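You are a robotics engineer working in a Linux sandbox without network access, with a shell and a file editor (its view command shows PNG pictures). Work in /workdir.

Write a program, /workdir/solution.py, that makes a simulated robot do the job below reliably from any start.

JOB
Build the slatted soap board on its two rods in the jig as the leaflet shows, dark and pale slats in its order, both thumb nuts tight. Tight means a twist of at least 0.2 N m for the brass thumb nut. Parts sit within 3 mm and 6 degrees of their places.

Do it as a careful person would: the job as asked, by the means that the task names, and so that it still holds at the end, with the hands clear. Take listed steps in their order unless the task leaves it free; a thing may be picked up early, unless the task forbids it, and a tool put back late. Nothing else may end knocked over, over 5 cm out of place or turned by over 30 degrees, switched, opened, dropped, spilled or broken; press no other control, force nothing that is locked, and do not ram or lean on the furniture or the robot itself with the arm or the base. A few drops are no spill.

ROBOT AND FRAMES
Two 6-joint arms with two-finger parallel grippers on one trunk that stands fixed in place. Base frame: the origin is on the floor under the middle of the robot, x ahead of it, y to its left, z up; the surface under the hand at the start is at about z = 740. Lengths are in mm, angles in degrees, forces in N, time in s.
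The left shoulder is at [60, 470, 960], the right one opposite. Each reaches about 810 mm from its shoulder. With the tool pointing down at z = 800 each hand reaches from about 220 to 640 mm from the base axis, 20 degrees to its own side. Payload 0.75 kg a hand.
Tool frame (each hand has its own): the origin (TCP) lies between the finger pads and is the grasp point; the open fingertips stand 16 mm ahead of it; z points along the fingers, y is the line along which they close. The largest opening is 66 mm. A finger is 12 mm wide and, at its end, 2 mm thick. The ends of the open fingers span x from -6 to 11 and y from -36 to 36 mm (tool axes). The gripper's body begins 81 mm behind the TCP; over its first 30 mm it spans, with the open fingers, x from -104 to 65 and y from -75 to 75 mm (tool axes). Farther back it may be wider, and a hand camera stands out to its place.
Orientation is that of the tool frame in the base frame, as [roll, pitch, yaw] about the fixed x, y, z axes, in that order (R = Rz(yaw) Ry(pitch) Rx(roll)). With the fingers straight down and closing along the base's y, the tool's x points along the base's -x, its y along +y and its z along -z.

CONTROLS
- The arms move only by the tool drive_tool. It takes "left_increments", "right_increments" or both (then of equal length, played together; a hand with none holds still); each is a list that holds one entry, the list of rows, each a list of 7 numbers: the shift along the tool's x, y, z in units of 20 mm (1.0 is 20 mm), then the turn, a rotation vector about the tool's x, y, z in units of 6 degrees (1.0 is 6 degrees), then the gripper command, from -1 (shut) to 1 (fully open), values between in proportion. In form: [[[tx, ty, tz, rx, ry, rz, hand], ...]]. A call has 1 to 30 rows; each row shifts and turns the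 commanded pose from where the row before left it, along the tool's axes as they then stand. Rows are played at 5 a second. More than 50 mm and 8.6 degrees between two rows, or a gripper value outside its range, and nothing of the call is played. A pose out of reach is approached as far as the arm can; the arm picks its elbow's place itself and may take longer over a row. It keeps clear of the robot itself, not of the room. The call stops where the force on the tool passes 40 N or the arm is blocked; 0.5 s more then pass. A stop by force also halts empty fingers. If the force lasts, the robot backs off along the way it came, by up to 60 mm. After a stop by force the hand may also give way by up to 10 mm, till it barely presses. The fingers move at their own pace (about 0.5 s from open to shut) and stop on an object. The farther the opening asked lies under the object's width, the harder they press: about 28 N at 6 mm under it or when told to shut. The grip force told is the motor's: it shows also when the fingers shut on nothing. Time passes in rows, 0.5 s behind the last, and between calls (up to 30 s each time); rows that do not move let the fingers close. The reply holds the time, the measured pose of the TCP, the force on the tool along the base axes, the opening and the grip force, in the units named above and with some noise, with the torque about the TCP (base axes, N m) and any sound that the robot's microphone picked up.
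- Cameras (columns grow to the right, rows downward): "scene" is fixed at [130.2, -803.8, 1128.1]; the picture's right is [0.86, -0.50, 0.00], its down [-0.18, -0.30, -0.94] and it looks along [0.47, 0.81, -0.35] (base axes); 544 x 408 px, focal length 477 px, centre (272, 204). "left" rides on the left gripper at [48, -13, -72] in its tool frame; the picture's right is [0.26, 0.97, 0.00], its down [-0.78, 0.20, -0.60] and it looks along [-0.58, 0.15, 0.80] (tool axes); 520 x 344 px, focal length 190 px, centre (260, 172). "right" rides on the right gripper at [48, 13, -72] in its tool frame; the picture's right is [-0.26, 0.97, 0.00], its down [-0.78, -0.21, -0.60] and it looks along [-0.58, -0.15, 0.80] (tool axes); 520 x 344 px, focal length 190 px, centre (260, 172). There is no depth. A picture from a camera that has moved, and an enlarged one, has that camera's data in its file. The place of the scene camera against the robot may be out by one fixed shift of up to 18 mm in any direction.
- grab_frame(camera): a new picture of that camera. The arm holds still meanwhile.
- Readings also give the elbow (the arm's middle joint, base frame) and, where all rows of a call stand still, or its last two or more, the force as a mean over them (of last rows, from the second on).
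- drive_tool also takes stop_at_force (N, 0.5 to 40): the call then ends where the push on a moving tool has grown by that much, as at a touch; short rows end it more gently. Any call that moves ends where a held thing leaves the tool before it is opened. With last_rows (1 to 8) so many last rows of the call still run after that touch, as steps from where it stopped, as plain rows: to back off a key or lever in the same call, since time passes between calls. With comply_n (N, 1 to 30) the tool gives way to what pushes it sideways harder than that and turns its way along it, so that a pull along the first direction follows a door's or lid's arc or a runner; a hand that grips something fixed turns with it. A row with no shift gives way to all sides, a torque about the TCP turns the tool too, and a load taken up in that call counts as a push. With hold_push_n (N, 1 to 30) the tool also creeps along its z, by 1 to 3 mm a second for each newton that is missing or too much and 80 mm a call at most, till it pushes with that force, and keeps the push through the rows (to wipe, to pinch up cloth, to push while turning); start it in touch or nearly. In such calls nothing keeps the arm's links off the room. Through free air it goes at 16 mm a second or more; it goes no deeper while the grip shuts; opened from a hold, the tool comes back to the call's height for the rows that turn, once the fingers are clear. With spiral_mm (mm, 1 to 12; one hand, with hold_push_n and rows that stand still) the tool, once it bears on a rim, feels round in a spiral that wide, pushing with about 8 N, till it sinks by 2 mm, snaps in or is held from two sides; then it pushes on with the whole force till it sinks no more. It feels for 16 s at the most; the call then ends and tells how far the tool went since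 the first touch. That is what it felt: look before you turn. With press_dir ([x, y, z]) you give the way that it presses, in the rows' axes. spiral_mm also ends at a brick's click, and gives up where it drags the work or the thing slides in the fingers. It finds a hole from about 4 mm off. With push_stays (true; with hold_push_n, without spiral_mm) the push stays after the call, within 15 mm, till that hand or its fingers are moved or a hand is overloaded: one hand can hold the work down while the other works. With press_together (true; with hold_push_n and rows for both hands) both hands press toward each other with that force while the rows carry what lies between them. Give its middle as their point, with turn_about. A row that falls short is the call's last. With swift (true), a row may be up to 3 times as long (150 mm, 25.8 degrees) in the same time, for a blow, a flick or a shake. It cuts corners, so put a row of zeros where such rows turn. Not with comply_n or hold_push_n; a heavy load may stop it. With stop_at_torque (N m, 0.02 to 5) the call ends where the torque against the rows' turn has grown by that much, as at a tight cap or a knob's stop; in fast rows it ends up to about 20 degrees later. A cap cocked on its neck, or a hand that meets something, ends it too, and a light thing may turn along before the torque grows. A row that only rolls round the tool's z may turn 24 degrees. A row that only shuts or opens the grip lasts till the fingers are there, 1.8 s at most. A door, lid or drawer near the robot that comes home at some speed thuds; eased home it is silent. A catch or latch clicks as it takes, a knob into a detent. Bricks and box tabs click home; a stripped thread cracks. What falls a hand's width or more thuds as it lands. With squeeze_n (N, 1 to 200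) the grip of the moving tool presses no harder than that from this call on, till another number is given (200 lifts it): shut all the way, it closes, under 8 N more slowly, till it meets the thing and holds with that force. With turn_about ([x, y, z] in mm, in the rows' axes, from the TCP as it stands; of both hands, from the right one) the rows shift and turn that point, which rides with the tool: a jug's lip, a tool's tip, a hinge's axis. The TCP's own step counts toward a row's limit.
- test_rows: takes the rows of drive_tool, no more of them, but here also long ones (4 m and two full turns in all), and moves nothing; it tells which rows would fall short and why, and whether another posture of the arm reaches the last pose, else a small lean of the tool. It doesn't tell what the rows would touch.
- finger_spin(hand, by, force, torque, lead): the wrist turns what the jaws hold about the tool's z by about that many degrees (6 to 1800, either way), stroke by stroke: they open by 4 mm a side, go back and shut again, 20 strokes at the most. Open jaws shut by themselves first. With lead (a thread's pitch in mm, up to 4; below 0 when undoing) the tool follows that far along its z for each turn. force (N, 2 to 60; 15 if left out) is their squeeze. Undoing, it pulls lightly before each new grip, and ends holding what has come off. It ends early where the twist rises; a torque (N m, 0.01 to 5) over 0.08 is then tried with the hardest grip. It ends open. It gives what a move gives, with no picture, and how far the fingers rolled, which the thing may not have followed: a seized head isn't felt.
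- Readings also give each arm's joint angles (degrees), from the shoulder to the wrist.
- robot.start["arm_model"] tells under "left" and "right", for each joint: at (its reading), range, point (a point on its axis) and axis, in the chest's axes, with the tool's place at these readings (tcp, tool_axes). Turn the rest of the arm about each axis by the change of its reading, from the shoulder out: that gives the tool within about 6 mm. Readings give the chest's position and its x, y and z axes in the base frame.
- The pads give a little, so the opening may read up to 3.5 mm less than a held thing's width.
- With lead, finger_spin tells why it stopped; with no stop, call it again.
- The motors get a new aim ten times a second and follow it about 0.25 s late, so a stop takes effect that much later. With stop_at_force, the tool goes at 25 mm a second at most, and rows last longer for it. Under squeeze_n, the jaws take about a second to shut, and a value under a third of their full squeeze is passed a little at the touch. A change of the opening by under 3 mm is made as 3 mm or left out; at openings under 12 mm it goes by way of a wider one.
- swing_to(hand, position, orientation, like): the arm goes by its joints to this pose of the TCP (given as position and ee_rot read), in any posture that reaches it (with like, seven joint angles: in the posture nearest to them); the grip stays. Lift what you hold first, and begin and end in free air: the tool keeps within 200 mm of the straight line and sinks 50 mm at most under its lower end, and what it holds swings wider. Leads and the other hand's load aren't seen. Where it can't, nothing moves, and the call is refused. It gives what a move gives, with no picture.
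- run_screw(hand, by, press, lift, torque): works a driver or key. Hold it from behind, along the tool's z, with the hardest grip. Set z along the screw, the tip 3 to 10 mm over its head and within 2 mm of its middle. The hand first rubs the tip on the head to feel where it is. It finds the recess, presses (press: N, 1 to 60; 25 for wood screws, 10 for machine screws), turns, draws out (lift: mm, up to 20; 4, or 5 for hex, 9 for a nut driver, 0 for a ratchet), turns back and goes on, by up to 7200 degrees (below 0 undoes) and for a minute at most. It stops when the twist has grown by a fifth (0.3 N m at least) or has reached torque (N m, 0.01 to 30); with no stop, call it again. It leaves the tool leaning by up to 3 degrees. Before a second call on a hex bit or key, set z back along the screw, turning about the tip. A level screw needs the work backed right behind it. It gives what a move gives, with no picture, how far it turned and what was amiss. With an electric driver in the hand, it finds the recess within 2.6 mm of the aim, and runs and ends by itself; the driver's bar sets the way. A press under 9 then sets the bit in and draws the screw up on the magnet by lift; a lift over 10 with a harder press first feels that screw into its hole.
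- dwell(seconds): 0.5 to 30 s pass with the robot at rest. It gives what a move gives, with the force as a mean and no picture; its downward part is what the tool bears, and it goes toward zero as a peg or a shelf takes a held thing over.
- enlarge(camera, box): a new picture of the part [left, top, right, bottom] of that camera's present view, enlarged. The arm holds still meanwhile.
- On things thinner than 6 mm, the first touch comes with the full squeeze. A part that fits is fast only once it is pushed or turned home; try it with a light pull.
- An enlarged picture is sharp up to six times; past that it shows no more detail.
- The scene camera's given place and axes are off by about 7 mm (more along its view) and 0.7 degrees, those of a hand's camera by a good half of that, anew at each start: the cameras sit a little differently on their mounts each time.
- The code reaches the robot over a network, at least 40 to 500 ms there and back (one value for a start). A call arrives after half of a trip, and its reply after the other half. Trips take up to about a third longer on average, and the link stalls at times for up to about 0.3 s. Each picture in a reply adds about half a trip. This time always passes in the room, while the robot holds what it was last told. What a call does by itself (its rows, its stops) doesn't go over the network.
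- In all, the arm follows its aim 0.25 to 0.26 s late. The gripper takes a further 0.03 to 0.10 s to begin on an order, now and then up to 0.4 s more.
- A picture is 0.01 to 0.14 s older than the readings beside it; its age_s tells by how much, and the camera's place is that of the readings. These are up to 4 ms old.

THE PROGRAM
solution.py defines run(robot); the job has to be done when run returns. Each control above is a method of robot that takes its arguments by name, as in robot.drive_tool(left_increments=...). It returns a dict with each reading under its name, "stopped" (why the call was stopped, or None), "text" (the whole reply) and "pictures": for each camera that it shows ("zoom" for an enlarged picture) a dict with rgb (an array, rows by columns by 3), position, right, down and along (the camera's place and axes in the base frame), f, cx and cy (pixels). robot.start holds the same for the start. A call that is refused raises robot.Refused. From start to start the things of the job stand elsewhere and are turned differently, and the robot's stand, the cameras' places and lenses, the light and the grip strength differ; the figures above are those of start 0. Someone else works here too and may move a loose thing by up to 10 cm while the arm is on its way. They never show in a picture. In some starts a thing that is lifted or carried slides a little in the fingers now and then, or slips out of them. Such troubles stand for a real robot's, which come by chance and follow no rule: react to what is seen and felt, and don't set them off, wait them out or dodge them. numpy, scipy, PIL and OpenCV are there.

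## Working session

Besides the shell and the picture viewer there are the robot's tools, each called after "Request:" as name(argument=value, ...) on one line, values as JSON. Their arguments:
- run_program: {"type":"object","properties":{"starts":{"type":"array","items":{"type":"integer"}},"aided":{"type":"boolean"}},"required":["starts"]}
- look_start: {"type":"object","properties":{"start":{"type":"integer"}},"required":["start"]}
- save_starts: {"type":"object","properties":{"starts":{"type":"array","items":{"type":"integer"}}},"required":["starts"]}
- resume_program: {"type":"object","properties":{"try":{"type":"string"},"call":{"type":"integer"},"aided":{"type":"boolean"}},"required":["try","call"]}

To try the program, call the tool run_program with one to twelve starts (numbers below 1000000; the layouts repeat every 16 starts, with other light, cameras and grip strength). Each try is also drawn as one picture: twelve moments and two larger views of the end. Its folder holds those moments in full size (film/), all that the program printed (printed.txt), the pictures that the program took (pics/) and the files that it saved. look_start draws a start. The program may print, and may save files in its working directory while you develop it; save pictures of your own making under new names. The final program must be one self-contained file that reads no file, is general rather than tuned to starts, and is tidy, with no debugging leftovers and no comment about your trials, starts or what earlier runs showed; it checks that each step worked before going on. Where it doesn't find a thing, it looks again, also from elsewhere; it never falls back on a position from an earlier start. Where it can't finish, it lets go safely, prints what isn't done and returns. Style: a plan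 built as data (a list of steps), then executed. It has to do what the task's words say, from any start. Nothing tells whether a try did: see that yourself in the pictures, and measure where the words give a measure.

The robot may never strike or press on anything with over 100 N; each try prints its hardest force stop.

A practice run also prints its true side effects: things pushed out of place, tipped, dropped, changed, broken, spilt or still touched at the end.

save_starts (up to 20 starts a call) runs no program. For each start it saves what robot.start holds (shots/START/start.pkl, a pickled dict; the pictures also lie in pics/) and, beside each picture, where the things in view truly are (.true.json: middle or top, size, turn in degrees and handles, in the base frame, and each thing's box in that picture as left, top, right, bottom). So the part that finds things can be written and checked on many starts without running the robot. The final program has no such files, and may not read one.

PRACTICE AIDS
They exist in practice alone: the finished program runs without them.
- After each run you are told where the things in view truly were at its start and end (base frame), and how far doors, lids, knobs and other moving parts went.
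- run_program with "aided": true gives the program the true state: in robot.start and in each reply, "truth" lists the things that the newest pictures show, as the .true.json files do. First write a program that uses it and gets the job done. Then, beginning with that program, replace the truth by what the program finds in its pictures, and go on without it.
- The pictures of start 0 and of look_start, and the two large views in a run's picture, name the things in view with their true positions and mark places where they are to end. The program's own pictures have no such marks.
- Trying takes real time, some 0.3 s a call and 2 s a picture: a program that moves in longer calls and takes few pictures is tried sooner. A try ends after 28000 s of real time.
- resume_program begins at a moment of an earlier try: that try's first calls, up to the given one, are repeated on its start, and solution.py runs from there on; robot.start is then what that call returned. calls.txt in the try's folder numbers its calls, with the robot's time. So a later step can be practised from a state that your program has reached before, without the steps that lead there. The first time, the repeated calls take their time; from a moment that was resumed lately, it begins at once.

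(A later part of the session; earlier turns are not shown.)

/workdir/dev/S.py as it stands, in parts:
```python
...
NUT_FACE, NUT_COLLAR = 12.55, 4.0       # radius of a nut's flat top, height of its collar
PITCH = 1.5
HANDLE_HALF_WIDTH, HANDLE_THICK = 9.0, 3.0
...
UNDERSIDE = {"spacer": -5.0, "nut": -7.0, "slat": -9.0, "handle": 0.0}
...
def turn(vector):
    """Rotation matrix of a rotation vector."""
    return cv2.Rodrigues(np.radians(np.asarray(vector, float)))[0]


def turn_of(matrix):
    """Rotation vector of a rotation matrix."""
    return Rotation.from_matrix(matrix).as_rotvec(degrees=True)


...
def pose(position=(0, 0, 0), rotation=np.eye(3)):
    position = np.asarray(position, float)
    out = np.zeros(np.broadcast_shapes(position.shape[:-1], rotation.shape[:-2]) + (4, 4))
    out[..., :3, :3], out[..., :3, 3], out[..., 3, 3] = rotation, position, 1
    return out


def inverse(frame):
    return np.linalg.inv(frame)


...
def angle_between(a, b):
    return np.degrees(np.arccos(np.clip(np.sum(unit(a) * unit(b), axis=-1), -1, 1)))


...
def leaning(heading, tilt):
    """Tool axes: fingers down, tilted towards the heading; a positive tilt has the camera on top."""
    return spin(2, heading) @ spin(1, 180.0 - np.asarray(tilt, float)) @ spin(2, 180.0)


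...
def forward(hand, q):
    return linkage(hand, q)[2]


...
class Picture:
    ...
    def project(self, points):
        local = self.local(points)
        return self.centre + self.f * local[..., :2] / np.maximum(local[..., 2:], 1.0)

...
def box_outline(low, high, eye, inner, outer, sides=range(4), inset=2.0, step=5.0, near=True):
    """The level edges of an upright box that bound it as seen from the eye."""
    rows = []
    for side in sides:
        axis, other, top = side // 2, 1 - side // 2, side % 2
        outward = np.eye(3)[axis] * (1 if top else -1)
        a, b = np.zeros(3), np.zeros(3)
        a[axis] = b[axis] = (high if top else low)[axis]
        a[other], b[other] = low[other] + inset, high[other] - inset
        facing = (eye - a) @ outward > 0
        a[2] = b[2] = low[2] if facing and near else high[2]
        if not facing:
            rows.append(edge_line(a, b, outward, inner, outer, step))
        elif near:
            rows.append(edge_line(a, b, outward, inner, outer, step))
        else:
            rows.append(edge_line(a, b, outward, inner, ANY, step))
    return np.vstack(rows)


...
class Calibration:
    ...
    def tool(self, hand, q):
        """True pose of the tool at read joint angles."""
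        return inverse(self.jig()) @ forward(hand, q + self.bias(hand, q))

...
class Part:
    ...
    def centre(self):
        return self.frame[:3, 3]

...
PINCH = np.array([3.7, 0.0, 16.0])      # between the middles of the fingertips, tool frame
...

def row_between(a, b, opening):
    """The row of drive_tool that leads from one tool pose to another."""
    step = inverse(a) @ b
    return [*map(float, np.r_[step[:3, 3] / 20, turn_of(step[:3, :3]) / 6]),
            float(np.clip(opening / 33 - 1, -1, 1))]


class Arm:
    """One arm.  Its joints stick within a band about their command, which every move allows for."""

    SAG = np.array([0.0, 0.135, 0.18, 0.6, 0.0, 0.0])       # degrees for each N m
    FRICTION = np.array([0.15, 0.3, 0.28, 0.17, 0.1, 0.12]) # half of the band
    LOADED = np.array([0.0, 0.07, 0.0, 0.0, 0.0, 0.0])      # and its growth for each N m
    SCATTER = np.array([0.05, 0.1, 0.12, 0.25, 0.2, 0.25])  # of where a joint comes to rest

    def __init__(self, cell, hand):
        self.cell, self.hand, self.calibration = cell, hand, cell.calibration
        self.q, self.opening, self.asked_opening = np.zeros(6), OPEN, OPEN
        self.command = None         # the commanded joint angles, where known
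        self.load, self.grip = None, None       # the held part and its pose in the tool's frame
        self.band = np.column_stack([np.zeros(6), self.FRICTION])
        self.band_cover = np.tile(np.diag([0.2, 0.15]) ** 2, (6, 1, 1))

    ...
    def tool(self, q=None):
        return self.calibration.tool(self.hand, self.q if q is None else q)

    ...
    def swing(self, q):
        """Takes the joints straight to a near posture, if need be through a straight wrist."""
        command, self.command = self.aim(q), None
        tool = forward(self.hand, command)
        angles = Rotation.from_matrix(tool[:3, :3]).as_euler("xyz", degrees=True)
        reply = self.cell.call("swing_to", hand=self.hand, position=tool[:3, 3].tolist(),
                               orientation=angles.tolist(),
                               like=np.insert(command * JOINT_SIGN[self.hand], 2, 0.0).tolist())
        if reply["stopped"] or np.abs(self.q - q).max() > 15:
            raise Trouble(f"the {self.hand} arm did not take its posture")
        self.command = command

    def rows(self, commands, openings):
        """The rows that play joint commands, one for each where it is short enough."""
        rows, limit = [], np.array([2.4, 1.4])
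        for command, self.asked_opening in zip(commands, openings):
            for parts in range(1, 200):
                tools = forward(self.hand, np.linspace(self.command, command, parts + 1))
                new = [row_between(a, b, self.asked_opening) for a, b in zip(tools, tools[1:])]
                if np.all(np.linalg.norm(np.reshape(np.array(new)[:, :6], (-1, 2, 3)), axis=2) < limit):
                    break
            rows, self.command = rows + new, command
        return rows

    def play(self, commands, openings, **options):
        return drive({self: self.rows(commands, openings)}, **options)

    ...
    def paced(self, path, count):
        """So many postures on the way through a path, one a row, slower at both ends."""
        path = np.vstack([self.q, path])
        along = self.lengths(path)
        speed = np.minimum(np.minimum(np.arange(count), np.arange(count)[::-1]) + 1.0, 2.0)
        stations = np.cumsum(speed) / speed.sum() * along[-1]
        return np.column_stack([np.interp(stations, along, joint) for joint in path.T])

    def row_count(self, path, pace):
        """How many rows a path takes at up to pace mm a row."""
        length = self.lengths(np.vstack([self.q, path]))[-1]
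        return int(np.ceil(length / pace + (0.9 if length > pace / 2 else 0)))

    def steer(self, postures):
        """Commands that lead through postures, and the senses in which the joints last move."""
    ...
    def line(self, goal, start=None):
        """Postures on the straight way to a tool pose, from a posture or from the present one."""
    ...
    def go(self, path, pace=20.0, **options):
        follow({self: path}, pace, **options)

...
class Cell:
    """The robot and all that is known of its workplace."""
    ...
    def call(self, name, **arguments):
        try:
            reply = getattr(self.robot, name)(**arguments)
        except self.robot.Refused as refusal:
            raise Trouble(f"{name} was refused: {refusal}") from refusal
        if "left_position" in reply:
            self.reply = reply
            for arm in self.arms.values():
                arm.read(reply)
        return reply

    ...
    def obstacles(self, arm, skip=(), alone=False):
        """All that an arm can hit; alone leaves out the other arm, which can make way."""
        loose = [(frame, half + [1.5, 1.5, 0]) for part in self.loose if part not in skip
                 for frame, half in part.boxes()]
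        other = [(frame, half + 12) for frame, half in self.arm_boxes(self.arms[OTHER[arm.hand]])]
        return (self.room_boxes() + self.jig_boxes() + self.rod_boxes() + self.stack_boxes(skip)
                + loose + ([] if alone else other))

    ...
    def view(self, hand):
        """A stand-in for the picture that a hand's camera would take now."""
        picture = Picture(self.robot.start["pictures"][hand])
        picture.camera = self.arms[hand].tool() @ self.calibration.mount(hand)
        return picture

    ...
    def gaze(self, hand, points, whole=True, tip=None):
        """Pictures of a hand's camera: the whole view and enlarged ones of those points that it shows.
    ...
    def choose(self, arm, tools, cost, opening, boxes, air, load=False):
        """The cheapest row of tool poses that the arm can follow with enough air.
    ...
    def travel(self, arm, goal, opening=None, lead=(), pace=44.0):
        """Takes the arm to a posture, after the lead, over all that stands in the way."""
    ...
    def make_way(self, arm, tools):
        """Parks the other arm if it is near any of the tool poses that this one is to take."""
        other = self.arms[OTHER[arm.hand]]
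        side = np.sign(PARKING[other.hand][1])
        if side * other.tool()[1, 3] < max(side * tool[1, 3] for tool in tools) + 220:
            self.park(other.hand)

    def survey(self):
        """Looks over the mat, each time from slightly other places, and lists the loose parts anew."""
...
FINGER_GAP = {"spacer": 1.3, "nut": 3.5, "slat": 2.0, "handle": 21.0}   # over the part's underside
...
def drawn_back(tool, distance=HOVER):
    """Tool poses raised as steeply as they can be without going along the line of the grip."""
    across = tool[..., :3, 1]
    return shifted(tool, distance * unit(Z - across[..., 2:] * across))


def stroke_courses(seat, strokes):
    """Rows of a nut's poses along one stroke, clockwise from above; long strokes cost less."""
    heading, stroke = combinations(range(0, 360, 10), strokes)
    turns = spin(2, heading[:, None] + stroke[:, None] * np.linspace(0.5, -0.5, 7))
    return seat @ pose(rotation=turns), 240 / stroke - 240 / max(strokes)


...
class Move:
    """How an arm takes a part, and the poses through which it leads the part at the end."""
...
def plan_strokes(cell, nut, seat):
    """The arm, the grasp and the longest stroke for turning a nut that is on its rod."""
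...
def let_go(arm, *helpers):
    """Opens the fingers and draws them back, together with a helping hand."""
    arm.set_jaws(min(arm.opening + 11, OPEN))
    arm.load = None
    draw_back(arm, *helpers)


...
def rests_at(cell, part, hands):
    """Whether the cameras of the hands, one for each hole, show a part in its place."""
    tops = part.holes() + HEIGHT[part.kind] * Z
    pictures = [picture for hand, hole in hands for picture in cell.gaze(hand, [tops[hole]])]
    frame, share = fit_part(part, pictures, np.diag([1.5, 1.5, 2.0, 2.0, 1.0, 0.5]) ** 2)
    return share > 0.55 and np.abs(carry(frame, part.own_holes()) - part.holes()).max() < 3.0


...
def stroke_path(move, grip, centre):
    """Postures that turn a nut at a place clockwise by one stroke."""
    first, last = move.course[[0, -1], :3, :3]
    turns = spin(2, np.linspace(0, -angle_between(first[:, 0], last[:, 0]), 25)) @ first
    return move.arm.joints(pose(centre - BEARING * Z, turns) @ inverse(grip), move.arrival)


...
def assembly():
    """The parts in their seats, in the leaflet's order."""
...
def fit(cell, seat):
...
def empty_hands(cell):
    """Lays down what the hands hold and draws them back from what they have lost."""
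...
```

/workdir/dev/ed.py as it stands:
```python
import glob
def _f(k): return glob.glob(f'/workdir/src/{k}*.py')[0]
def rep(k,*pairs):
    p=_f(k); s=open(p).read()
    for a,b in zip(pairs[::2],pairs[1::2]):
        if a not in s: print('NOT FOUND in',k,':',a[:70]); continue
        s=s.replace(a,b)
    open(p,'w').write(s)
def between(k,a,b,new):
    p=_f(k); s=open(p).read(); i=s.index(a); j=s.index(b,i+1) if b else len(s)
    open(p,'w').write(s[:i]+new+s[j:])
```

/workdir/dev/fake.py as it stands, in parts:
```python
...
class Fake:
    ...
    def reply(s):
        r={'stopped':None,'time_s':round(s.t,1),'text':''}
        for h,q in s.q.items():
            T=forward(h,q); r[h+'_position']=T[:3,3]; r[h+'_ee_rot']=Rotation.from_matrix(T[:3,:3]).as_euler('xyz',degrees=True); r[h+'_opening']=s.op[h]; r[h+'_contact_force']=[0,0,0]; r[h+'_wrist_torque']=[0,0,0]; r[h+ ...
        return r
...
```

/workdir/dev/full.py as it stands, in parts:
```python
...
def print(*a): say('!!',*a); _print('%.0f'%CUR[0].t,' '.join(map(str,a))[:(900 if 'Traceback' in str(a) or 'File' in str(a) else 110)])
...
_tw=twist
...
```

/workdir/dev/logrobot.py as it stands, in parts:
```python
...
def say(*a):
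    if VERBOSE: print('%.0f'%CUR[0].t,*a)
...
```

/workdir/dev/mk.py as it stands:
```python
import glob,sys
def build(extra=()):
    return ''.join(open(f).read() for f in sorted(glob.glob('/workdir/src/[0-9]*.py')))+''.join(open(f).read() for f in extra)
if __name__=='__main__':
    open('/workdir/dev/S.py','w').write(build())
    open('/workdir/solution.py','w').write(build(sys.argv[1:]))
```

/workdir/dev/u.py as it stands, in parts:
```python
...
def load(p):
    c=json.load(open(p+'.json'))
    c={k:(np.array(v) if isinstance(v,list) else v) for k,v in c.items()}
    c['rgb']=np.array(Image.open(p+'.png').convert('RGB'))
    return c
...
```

```bash
cd /workdir/dev; python3 - <<'E'
from ed import *
between('50','def row_between','class Arm:','')
rep('50','''        self.command = None         # the commanded joint angles, where known
''','''        self.command, self.aimed = None, None   # the commanded joints, where known, and tool pose
''','''        self.command = command

    def rows(''','''        self.command, self.aimed = command, tool

    def row_to(self, tool):
        """The row of drive_tool that leads the command to a tool pose, as finely as the robot takes it."""
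        step = inverse(self.aimed) @ tool
        shift, turning = step[:3, 3].round(1), turn_of(step[:3, :3]).round(2)
        shift *= np.abs(shift).max() > 0.15
        self.aimed = self.aimed @ pose(shift, turn(turning))
        return [*map(float, np.r_[shift / 20, turning / 6, np.clip(self.asked_opening / 33 - 1, -1, 1)])]

    def rows(''')
between('50','        rows, limit = [], np.array','    def play(','''        rows = []
        for command, self.asked_opening in zip(commands, openings):
            for parts in range(1, 200):
                tools = forward(self.hand, np.linspace(self.command, command, parts + 1))
                steps = inverse(tools[:-1]) @ tools[1:]
                if (np.linalg.norm(steps[:, :3, 3], axis=1).max() < 48
                        and np.linalg.norm(turn_of(steps[:, :3, :3]), axis=1).max() < 8.4):
                    break
            rows, self.command = rows + [self.row_to(tool) for tool in tools[1:]], command
        return rows

''')
rep('60','''        except self.robot.Refused as refusal:
''','''        except self.robot.Refused as refusal:
            for arm in self.arms.values():
                arm.command = None
''')
rep('10','PITCH = 1.5','PITCH = 1.0')
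E
grep -n row_between *.py ../src/*.py | grep -v "^S.py" | head -3
cat > nutx.py <<'E'


REC=[]
def nut_truth(cell,arm,nut):
    w=cell.view(arm.hand); size=np.round(w.size/5); c=np.clip(np.round(w.project(nut.centre)-size/2),0,w.size-size)
    r=cell.call('enlarge',camera=arm.hand,box=[int(v) for v in (*c,*(c+size))])
    T=r.get('truth') or []; T=T.get('things',[]) if isinstance(T,dict) else T
    T=[t for t in T if 'nut' in t['name'] and t['centre'][2]>880]
    if T and not REC[0].get('t'): REC[0]['t']=1; say(T[0])
    return (T[0]['yaw'],T[0]['centre'],T[0].get('tilt')) if T else (np.nan,None,None)
def wrench(arm,nut):
    r=arm.cell.reply; h=arm.hand; lever=(arm.tool()[:3,3]-nut.centre)/1000
    return r[h+'_wrist_torque'][2]+np.cross(lever,r[h+'_contact_force'])[2]
def stepped(cell,move,path,opening,step,tag,every=True):
    arm,nut=move.arm,move.part; out=[]; ys=[]
    ks=list(range(step,len(path),step)); cmds=arm.steer(path[ks])[0]
    for k,c in zip(ks,cmds):
        st=arm.play([c],[opening]); out.append(wrench(arm,nut))
        if every and opening==0: ys.append(nut_truth(cell,arm,nut)[0])
        REC.append(dict(tag=tag,k=k,opening=opening,reply={a:b for a,b in cell.reply.items() if a!='pictures'},tool=arm.tool(),want=arm.tool(path[k]),nut=nut.centre.copy()))
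        if st: say('stopped',st); break
    say(tag,'T',np.round(np.array(out)*100).astype(int).tolist(),'yaw',ys,'open',arm.opening,'off',(arm.tool()-arm.tool(path[-1]))[:3,3].round(1))
    return ys
def back(move,path,shut):
    arm=move.arm; path=path[np.abs(path-arm.q).max(1).argmin()::-1]
    b=arm.steer([arm.q,*arm.paced(path,arm.row_count(path,44.0))])[0]
    arm.play(b[:1]+b+b[-1:]*2,[move.opening]*(len(b)+2)+[0.0 if shut else move.opening])
def fast(cell,move,path,limit,tag):
    global TWIST
    TWIST=limit; arm,nut=move.arm,move.part
    try: a,s=_tw(arm,path)
    except Trouble as t: say(t); a,s=0,'L'
    w=wrench(arm,nut); y=nut_truth(cell,arm,nut)
    say(tag,limit,'%.0f'%a,s,'T %.2f'%w,y,'open',arm.opening,'off',(arm.tool()-arm.tool(path[-1]))[:3,3].round(1)); return a,y[0]
def variant(cell,nut,seat,hand,tilt,deeper,rise=0):
    arm=cell.arms[hand]; courses,costs=stroke_courses(seat,(60,48))
    along=4.4*np.sin(np.radians(tilt))+deeper
    style=pose([along,0,UNDERSIDE['nut']+FINGER_GAP['nut']+rise+4.75*abs(np.sin(np.radians(tilt)))],leaning(0,tilt))@pose(-PINCH)
    tools=courses@style; tools=np.concatenate([drawn_back(tools[:,:1]),tools],1)
    b=cell.choose(arm,tools,costs,39,cell.obstacles(arm,[nut],alone=True),1.0)
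    return b and Move(arm,nut,courses[b[0]][0],style,39,b[1],courses[b[0]],b[1],0)
def job(R):
    REC.append({})
    cell=Cell(R); cell.survey(); side='left' if int(R.start['left_position'][0]*10)%2 else 'right'
    seat=assembly()[-1 if side=='left' else -2]; say('side',side)
    for _ in range(3):
        try: fit(cell,seat); break
        except Trouble as t: say(t); empty_hands(cell); cell.survey()
    nut=cell.stack[-1]; move=plan_strokes(cell,nut,seat.frame); arm=move.arm
    cell.make_way(arm,move.course@move.style); cell.travel(arm,move.approach,move.opening); rests_at(cell,nut,[(arm.hand,0)])
    arm.go(arm.line(pose(nut.centre,move.taken[:3,:3])@move.style))
    total=45; y0=nut_truth(cell,arm,nut)[0]; stuck=0
    try:
      while total<2900 and stuck<2:
        path=stroke_path(move,inverse(move.style),nut.centre); back(move,path,True)
        if total<1560 or total>2000: a,y=fast(cell,move,path,0.15,'run %d'%total)
        else:
            ys=stepped(cell,move,path,0.0,3,'step %d'%total); y=ys[-1]; a=angle_between(move.course[0,:3,0],move.course[-1,:3,0])
        d=(y0-y+90)%180-90 if a<85 else (y0-y+30)%180-30; y0=y
        stuck=stuck+1 if d<12 else 0; total+=a; nut.centre[2]=max(nut.centre[2]-a/360,seat.centre[2])
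      say('seated' if stuck else 'never seated',total)
      for tilt,deeper,rise in ((38,0,0),(38,4,0),(62,0,0),(62,5,1),(18,0,0)):
        let_go(arm); mv=variant(cell,nut,seat.frame,arm.hand,tilt,deeper,rise); say('variant',tilt,deeper,rise,bool(mv))
        if not mv: continue
        cell.travel(arm,mv.approach,mv.opening); cell.gaze(arm.hand,[nut.centre])
        arm.go(arm.line(pose(nut.centre,mv.taken[:3,:3])@mv.style)); path=stroke_path(mv,inverse(mv.style),nut.centre)
        back(mv,path,False); stepped(cell,mv,path,mv.opening,3,'  base')
        back(mv,path,True); stepped(cell,mv,path,0.0,3,'  shut',False); say('  yaw',nut_truth(cell,arm,nut))
        if deeper==0:
          for limit in (0.15,0.2,0.25): back(mv,path,True); say('  regrip',nut_truth(cell,arm,nut)[0]); fast(cell,mv,path,limit,'  fast')
      let_go(arm)
    finally: pickle.dump(REC,open('rec.pkl','wb'))
E
python3 mk.py logrobot.py full.py; python3 dry.py 0 | tail -5;  python3 mk.py logrobot.py full.py nutx.py; python3 - <<'E'
import pickle
for s in (6,10,0,7,1,2,4,9): print(s,int(pickle.load(open(f'/workdir/shots/{s}/start.pkl','rb'))['left_position'][0]*10)%2,end='; ')
E
```

```text
p6.py:33:def row_between''','''tool frame
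p6.py:37:def row_between''')
p6.py:56:                new = [row_between(a, b, self.asked_opening) for a, b in zip(tools, tools[1:])]
    689 #398   swing left [-36.  16.  87. -99. -10. -85.] [-36.  16.  86. -97.  10. -87.]
    735 #435   strokes right 60 tilt 38
    784 #456   swing left [-35.  13.  87. -99.  10. -85.] [ -35.   13.   88. -101.  -10.  -84.]
    792 #459   swing right [ 12.  13. 106. -93. -10. -27.] [ 11.  14. 107. -90.  10. -26.]
    827 #478   strokes right 40 tilt 46
6 1; 10 1; 0 1; 7 1; 1 1; 2 0; 4 0; 9 1; 
```

Request:
run_program(starts=[6,4,2,10], aided=true)

```text
start 6: the program ran to its end; ended at 60 s after 29 calls; force stops 0; side effects: db nut a is still touched; picture: runs/021_start6/film.png
truly, at the start (base frame, mm): slat spacer middle [504.0, -247.0, 753.0], turned -162.0 degrees; slat spacer middle [706.0, -269.0, 753.0], turned -6.0 degrees; pale ash slat middle [548.0, 243.0, 757.0], turned 0.0 degrees; slat spacer middle [649.0, -404.0, 753.0], turned 151.0 degrees; dark teak slat middle [548.0, 135.0, 757.0], turned 0.0 degrees; slat spacer middle [716.0, -401.0, 749.0], turned 47.0 degrees; slat spacer middle [651.0, -321.0, 753.0], turned -120.0 degrees; dark teak slat middle [548.0, 351.0, 757.0], turned 0.0 degrees; slat spacer middle [542.0, -317.0, 753.0], turned 115.0 degrees; pale ash slat middle [548.0, 297.0, 757.0], turned 0.0 degrees; slat spacer middle [613.0, -336.0, 753.0], turned -17.0 degrees; slat spacer middle [657.0, -234.0, 753.0], turned -58.0 degrees; dark teak slat middle [548.0, 189.0, 757.0], turned 0.0 degrees; steel hanging handle middle [458.0, -50.0, 763.0], turned -90.0 degrees; brass thumb nut middle [390.0, -217.0, 755.0], turned -131.0 degrees; brass thumb nut middle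 [396.0, -319.0, 755.0], turned 104.0 degrees
truly, at the end (base frame, mm): slat spacer middle [706.0, -269.0, 753.0], turned -6.0 degrees; pale ash slat middle [548.0, 243.0, 757.0], turned 0.0 degrees; slat spacer middle [649.0, -404.0, 753.0], turned 151.0 degrees; slat spacer middle [679.0, -153.0, 753.0], turned 37.0 degrees; dark teak slat middle [548.0, 135.0, 757.0], turned 0.0 degrees; slat spacer middle [716.0, -401.0, 749.0], turned 47.0 degrees; slat spacer middle [651.0, -321.0, 753.0], turned -120.0 degrees; dark teak slat middle [548.0, 351.0, 757.0], turned 0.0 degrees; slat spacer middle [630.0, -128.0, 753.0], turned 113.0 degrees; pale ash slat middle [548.0, 297.0, 757.0], turned 0.0 degrees; slat spacer middle [613.0, -336.0, 753.0], turned -17.0 degrees; slat spacer middle [657.0, -234.0, 753.0], turned -58.0 degrees; dark teak slat middle [548.0, 189.0, 757.0], turned 0.0 degrees; steel hanging handle middle [458.0, -50.0, 763.0], turned -90.0 degrees; brass thumb nut middle [390.0, -217.0, 756.0], turned -131.0 degrees; brass thumb nut middle [396.0, -319.0, 755.0], turned 104.0 degrees
60 y", line 2381, in job
    try: fit(cell,seat); break
         ~~~^^^^^^^^^^^
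  File "solution.py", line 2120, in fit
    start_nut(cell, fetch(cell, seat))
    ~~~~~~~~~^^^^^^^^^^^^^^^^^^^^^^^^^
  File "solution.py", line 2016, in start_nut
    watchers = line_up(cell, move)
  File "solution.py", line 1853, in line_up
    cell.travel(arm, arm.joints(stage @ inverse(arm.grip), move.arrival), lead=lead)
    ~~~~~~~~~~~^^^^^^^^^^^^^^^^^^^^^^^^^^^^^^^^^^^^^^^^^^^^^^^^^^^^^^^^^^^^^^^^^^^^^
  File "solution.py", line 1434, in travel
    paths = [np.vstack([up, arch(up[-1], down[-1], lift), down[::-1]])
                            ~~~~^^^^^^^^^^^^^^^^^^^^^^^^
  File "solution.py", line 1227, in arch
    share = np.linspace(0, 1, int(np.abs(goal - start).max() / 2.5) + 8)[:, None]
                              ~~~^^^^^^^^^^^^^^^^^^^^^^^^^^^^^^^^^^
ValueError: cannot convert float NaN to integer

start 4: the program ran to its end; ended at 754 s after 524 calls; force stops 0; side effects: none; picture: runs/021_start4/film.png
truly, at the start (base frame, mm): slat spacer middle [342.0, -300.0, 753.0], turned 157.0 degrees; slat spacer middle [614.0, -326.0, 750.0], turned 46.0 degrees; pale ash slat middle [448.0, 143.0, 757.0], turned 0.0 degrees; slat spacer middle [475.0, -441.0, 753.0], turned 157.0 degrees; slat spacer middle [585.0, -155.0, 753.0], turned -41.0 degrees; dark teak slat middle [445.0, 20.0, 757.0], turned -177.0 degrees; slat spacer middle [356.0, -433.0, 753.0], turned 53.0 degrees; slat spacer middle [318.0, -465.0, 753.0], turned 99.0 degrees; dark teak slat middle [448.0, 251.0, 757.0], turned 0.0 degrees; slat spacer middle [571.0, -351.0, 753.0], turned 141.0 degrees; slat spacer middle [306.0, -374.0, 753.0], turned 144.0 degrees; pale ash slat middle [448.0, 197.0, 757.0], turned 0.0 degrees; slat spacer middle [295.0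, -291.0, 753.0], turned -104.0 degrees; slat spacer middle [519.0, -127.0, 753.0], turned 24.0 degrees; dark teak slat middle [448.0, 89.0, 757.0], turned 0.0 degrees; steel hanging handle middle [358.0, -150.0, 763.0], turned -90.0 degrees
truly, at the end (base frame, mm): slat spacer middle [342.0, -300.0, 753.0], turned 157.0 degrees; slat spacer middle [615.0, -326.0, 749.0], turned 48.0 degrees; pale ash slat middle [448.0, 143.0, 757.0], turned 0.0 degrees; slat spacer middle [475.0, -441.0, 753.0], turned 157.0 degrees; slat spacer middle [585.0, -155.0, 753.0], turned -41.0 degrees; dark teak slat middle [445.0, 20.0, 757.0], turned -177.0 degrees; slat spacer middle [356.0, -433.0, 753.0], turned 53.0 degrees; slat spacer middle [318.0, -465.0, 753.0], turned 99.0 degrees; dark teak slat middle [448.0, 251.0, 757.0], turned 0.0 degrees; slat spacer middle [571.0, -351.0, 753.0], turned 141.0 degrees; slat spacer middle [306.0, -374.0, 753.0], turned 144.0 degrees; pale ash slat middle [448.0, 197.0, 757.0], turned 0.0 degrees; slat spacer middle [295.0, -291.0, 753.0], turned -104.0 degrees; slat spacer middle [519.0, -127.0, 753.0], turned 24.0 degrees; dark teak slat middle [448.0, 89.0, 757.0], turned 0.0 degrees; steel hanging handle middle [358.0, -150.0, 763.0], turned -90.0 degrees

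start 2: the program ran to its end; ended at 795 s after 500 calls; force stops 0; side effects: none; picture: runs/021_start2/film.png
truly, at the start (base frame, mm): slat spacer middle [552.0, -98.0, 753.0], turned -33.0 degrees; slat spacer middle [582.0, -296.0, 753.0], turned 9.0 degrees; pale ash slat middle [448.0, 243.0, 757.0], turned 0.0 degrees; slat spacer middle [531.0, -358.0, 753.0], turned -177.0 degrees; slat spacer middle [598.0, -187.0, 753.0], turned 129.0 degrees; dark teak slat middle [448.0, 135.0, 757.0], turned 0.0 degrees; slat spacer middle [465.0, -294.0, 753.0], turned 33.0 degrees; slat spacer middle [291.0, -298.0, 753.0], turned -11.0 degrees; dark teak slat middle [448.0, 351.0, 757.0], turned 0.0 degrees; slat spacer middle [507.0, -242.0, 753.0], turned -159.0 degrees; slat spacer middle [312.0, -129.0, 753.0], turned -31.0 degrees; pale ash slat middle [448.0, 297.0, 757.0], turned 0.0 degrees; slat spacer middle [405.0, -363.0, 753.0], turned -55.0 degrees; slat spacer middle [355.0, -199.0, 753.0], turned -86.0 degrees; dark teak slat middle [448.0, 189.0, 757.0], turned 0.0 degrees; steel hanging handle middle [358.0, -50.0, 763.0], turned -90.0 degrees
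truly, at the end (base frame, mm): slat spacer middle [552.0, -98.0, 753.0], turned -33.0 degrees; slat spacer middle [582.0, -296.0, 753.0], turned 9.0 degrees; pale ash slat middle [448.0, 243.0, 757.0], turned 0.0 degrees; slat spacer middle [531.0, -358.0, 753.0], turned -177.0 degrees; slat spacer middle [598.0, -187.0, 753.0], turned 129.0 degrees; dark teak slat middle [448.0, 135.0, 757.0], turned 0.0 degrees; slat spacer middle [465.0, -294.0, 753.0], turned 33.0 degrees; slat spacer middle [291.0, -298.0, 753.0], turned -11.0 degrees; dark teak slat middle [448.0, 351.0, 757.0], turned 0.0 degrees; slat spacer middle [507.0, -242.0, 753.0], turned -159.0 degrees; slat spacer middle [312.0, -129.0, 753.0], turned -31.0 degrees; pale ash slat middle [448.0, 297.0, 757.0], turned 0.0 degrees; slat spacer middle [405.0, -363.0, 753.0], turned -55.0 degrees; slat spacer middle [355.0, -199.0, 753.0], turned -86.0 degrees; dark teak slat middle [448.0, 189.0, 757.0], turned 0.0 degrees; steel hanging handle middle [358.0, -50.0, 763.0], turned -90.0 degrees

start 10: the program ran to its end; ended at 149 s after 84 calls; force stops 0; side effects: none; picture: runs/021_start10/film.png
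truly, at the start (base frame, mm): slat spacer middle [523.0, 4.0, 753.0], turned -65.0 degrees; slat spacer middle [304.0, -182.0, 753.0], turned 32.0 degrees; pale ash slat middle [448.0, 293.0, 757.0], turned 0.0 degrees; slat spacer middle [621.0, -215.0, 749.0], turned 80.0 degrees; slat spacer middle [481.0, -155.0, 753.0], turned -171.0 degrees; dark teak slat middle [448.0, 185.0, 757.0], turned 0.0 degrees; slat spacer middle [541.0, 88.0, 753.0], turned 56.0 degrees; slat spacer middle [619.0, -286.0, 748.0], turned -132.0 degrees; dark teak slat middle [448.0, 401.0, 757.0], turned 0.0 degrees; slat spacer middle [536.0, -90.0, 753.0], turned 0.0 degrees; slat spacer middle [329.0, -232.0, 753.0], turned 54.0 degrees; pale ash slat middle [448.0, 347.0, 757.0], turned 0.0 degrees; slat spacer middle [555.0, -269.0, 753.0], turned -134.0 degrees; slat spacer middle [439.0, 26.0, 753.0], turned -103.0 degrees; dark teak slat middle [448.0, 239.0, 757.0], turned 0.0 degrees; steel hanging handle middle [358.0, 0.0, 763.0], turned -90.0 degrees
truly, at the end (base frame, mm): slat spacer middle [523.0, 4.0, 753.0], turned -65.0 degrees; slat spacer middle [304.0, -182.0, 753.0], turned 32.0 degrees; pale ash slat middle [448.0, 293.0, 757.0], turned 0.0 degrees; slat spacer middle [621.0, -215.0, 749.0], turned 80.0 degrees; slat spacer middle [481.0, -155.0, 753.0], turned -171.0 degrees; dark teak slat middle [448.0, 185.0, 757.0], turned 0.0 degrees; slat spacer middle [541.0, 88.0, 753.0], turned 56.0 degrees; slat spacer middle [619.0, -286.0, 748.0], turned -132.0 degrees; dark teak slat middle [448.0, 401.0, 757.0], turned 0.0 degrees; slat spacer middle [536.0, -90.0, 753.0], turned 0.0 degrees; slat spacer middle [329.0, -232.0, 753.0], turned 54.0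 degrees; pale ash slat middle [448.0, 347.0, 757.0], turned 0.0 degrees; slat spacer middle [555.0, -269.0, 753.0], turned -134.0 degrees; slat spacer middle [439.0, 26.0, 753.0], turned -103.0 degrees; dark teak slat middle [448.0, 239.0, 757.0], turned 0.0 degrees; steel hanging handle middle [358.0, 0.0, 763.0], turned -90.0 degrees
149 Traceback (most recent call last):
  File "solution.py", line 2329, in run
    try: job(R)
         ~~~^^^
  File "solution.py", line 2383, in job
    nut=cell.stack[-1]; move=plan_strokes(cell,nut,seat.frame); arm=move.arm
        ~~~~~~~~~~^^^^
IndexError: list index out of range
```

```bash
cd /workdir; ls runs | tail -20; wc -l src/*; cat dev/nutx.py
```

```text
009_start11
009_start8
010_start0
010_start11
011_start0
012_start0
013_start0
015_start0
016_start0
016_start3
016_start5
016_start8
020_start0
020_start3
020_start5
020_start8
021_start10
021_start2
021_start4
021_start6
   217 src/10_base.py
   248 src/20_vision.py
   178 src/30_calibration.py
   310 src/40_parts.py
   299 src/50_arm.py
   234 src/60_cell.py
   247 src/70_plans.py
   315 src/80_skills.py
   144 src/90_job.py
  2192 total


REC=[]
def nut_truth(cell,arm,nut):
    w=cell.view(arm.hand); size=np.round(w.size/5); c=np.clip(np.round(w.project(nut.centre)-size/2),0,w.size-size)
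    r=cell.call('enlarge',camera=arm.hand,box=[int(v) for v in (*c,*(c+size))])
    T=r.get('truth') or []; T=T.get('things',[]) if isinstance(T,dict) else T
    T=[t for t in T if 'nut' in t['name'] and t['centre'][2]>880]
    if T and not REC[0].get('t'): REC[0]['t']=1; say(T[0])
    return (T[0]['yaw'],T[0]['centre'],T[0].get('tilt')) if T else (np.nan,None,None)
def wrench(arm,nut):
    r=arm.cell.reply; h=arm.hand; lever=(arm.tool()[:3,3]-nut.centre)/1000
    return r[h+'_wrist_torque'][2]+np.cross(lever,r[h+'_contact_force'])[2]
def stepped(cell,move,path,opening,step,tag,every=True):
    arm,nut=move.arm,move.part; out=[]; ys=[]
    ks=list(range(step,len(path),step)); cmds=arm.steer(path[ks])[0]
    for k,c in zip(ks,cmds):
        st=arm.play([c],[opening]); out.append(wrench(arm,nut))
        if every and opening==0: ys.append(nut_truth(cell,arm,nut)[0])
        REC.append(dict(tag=tag,k=k,opening=opening,reply={a:b for a,b in cell.reply.items() if a!='pictures'},tool=arm.tool(),want=arm.tool(path[k]),nut=nut.centre.copy()))
        if st: say('stopped',st); break
    say(tag,'T',np.round(np.array(out)*100).astype(int).tolist(),'yaw',ys,'open',arm.opening,'off',(arm.tool()-arm.tool(path[-1]))[:3,3].round(1))
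    return ys
def back(move,path,shut):
    arm=move.arm; path=path[np.abs(path-arm.q).max(1).argmin()::-1]
    b=arm.steer([arm.q,*arm.paced(path,arm.row_count(path,44.0))])[0]
    arm.play(b[:1]+b+b[-1:]*2,[move.opening]*(len(b)+2)+[0.0 if shut else move.opening])
def fast(cell,move,path,limit,tag):
    global TWIST
    TWIST=limit; arm,nut=move.arm,move.part
    try: a,s=_tw(arm,path)
    except Trouble as t: say(t); a,s=0,'L'
    w=wrench(arm,nut); y=nut_truth(cell,arm,nut)
    say(tag,limit,'%.0f'%a,s,'T %.2f'%w,y,'open',arm.opening,'off',(arm.tool()-arm.tool(path[-1]))[:3,3].round(1)); return a,y[0]
def variant(cell,nut,seat,hand,tilt,deeper,rise=0):
    arm=cell.arms[hand]; courses,costs=stroke_courses(seat,(60,48))
    along=4.4*np.sin(np.radians(tilt))+deeper
    style=pose([along,0,UNDERSIDE['nut']+FINGER_GAP['nut']+rise+4.75*abs(np.sin(np.radians(tilt)))],leaning(0,tilt))@pose(-PINCH)
    tools=courses@style; tools=np.concatenate([drawn_back(tools[:,:1]),tools],1)
    b=cell.choose(arm,tools,costs,39,cell.obstacles(arm,[nut],alone=True),1.0)
    return b and Move(arm,nut,courses[b[0]][0],style,39,b[1],courses[b[0]],b[1],0)
def job(R):
    REC.append({})
    cell=Cell(R); cell.survey(); side='left' if int(R.start['left_position'][0]*10)%2 else 'right'
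    seat=assembly()[-1 if side=='left' else -2]; say('side',side)
    for _ in range(3):
        try: fit(cell,seat); break
        except Trouble as t: say(t); empty_hands(cell); cell.survey()
    nut=cell.stack[-1]; move=plan_strokes(cell,nut,seat.frame); arm=move.arm
    cell.make_way(arm,move.course@move.style); cell.travel(arm,move.approach,move.opening); rests_at(cell,nut,[(arm.hand,0)])
    arm.go(arm.line(pose(nut.centre,move.taken[:3,:3])@move.style))
    total=45; y0=nut_truth(cell,arm,nut)[0]; stuck=0
    try:
      while total<2900 and stuck<2:
        path=stroke_path(move,inverse(move.style),nut.centre); back(move,path,True)
        if total<1560 or total>2000: a,y=fast(cell,move,path,0.15,'run %d'%total)
        else:
            ys=stepped(cell,move,path,0.0,3,'step %d'%total); y=ys[-1]; a=angle_between(move.course[0,:3,0],move.course[-1,:3,0])
        d=(y0-y+90)%180-90 if a<85 else (y0-y+30)%180-30; y0=y
        stuck=stuck+1 if d<12 else 0; total+=a; nut.centre[2]=max(nut.centre[2]-a/360,seat.centre[2])
      say('seated' if stuck else 'never seated',total)
      for tilt,deeper,rise in ((38,0,0),(38,4,0),(62,0,0),(62,5,1),(18,0,0)):
        let_go(arm); mv=variant(cell,nut,seat.frame,arm.hand,tilt,deeper,rise); say('variant',tilt,deeper,rise,bool(mv))
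        if not mv: continue
        cell.travel(arm,mv.approach,mv.opening); cell.gaze(arm.hand,[nut.centre])
        arm.go(arm.line(pose(nut.centre,mv.taken[:3,:3])@mv.style)); path=stroke_path(mv,inverse(mv.style),nut.centre)
        back(mv,path,False); stepped(cell,mv,path,mv.opening,3,'  base')
        back(mv,path,True); stepped(cell,mv,path,0.0,3,'  shut',False); say('  yaw',nut_truth(cell,arm,nut))
        if deeper==0:
          for limit in (0.15,0.2,0.25): back(mv,path,True); say('  regrip',nut_truth(cell,arm,nut)[0]); fast(cell,mv,path,limit,'  fast')
      let_go(arm)
    finally: pickle.dump(REC,open('rec.pkl','wb'))
```

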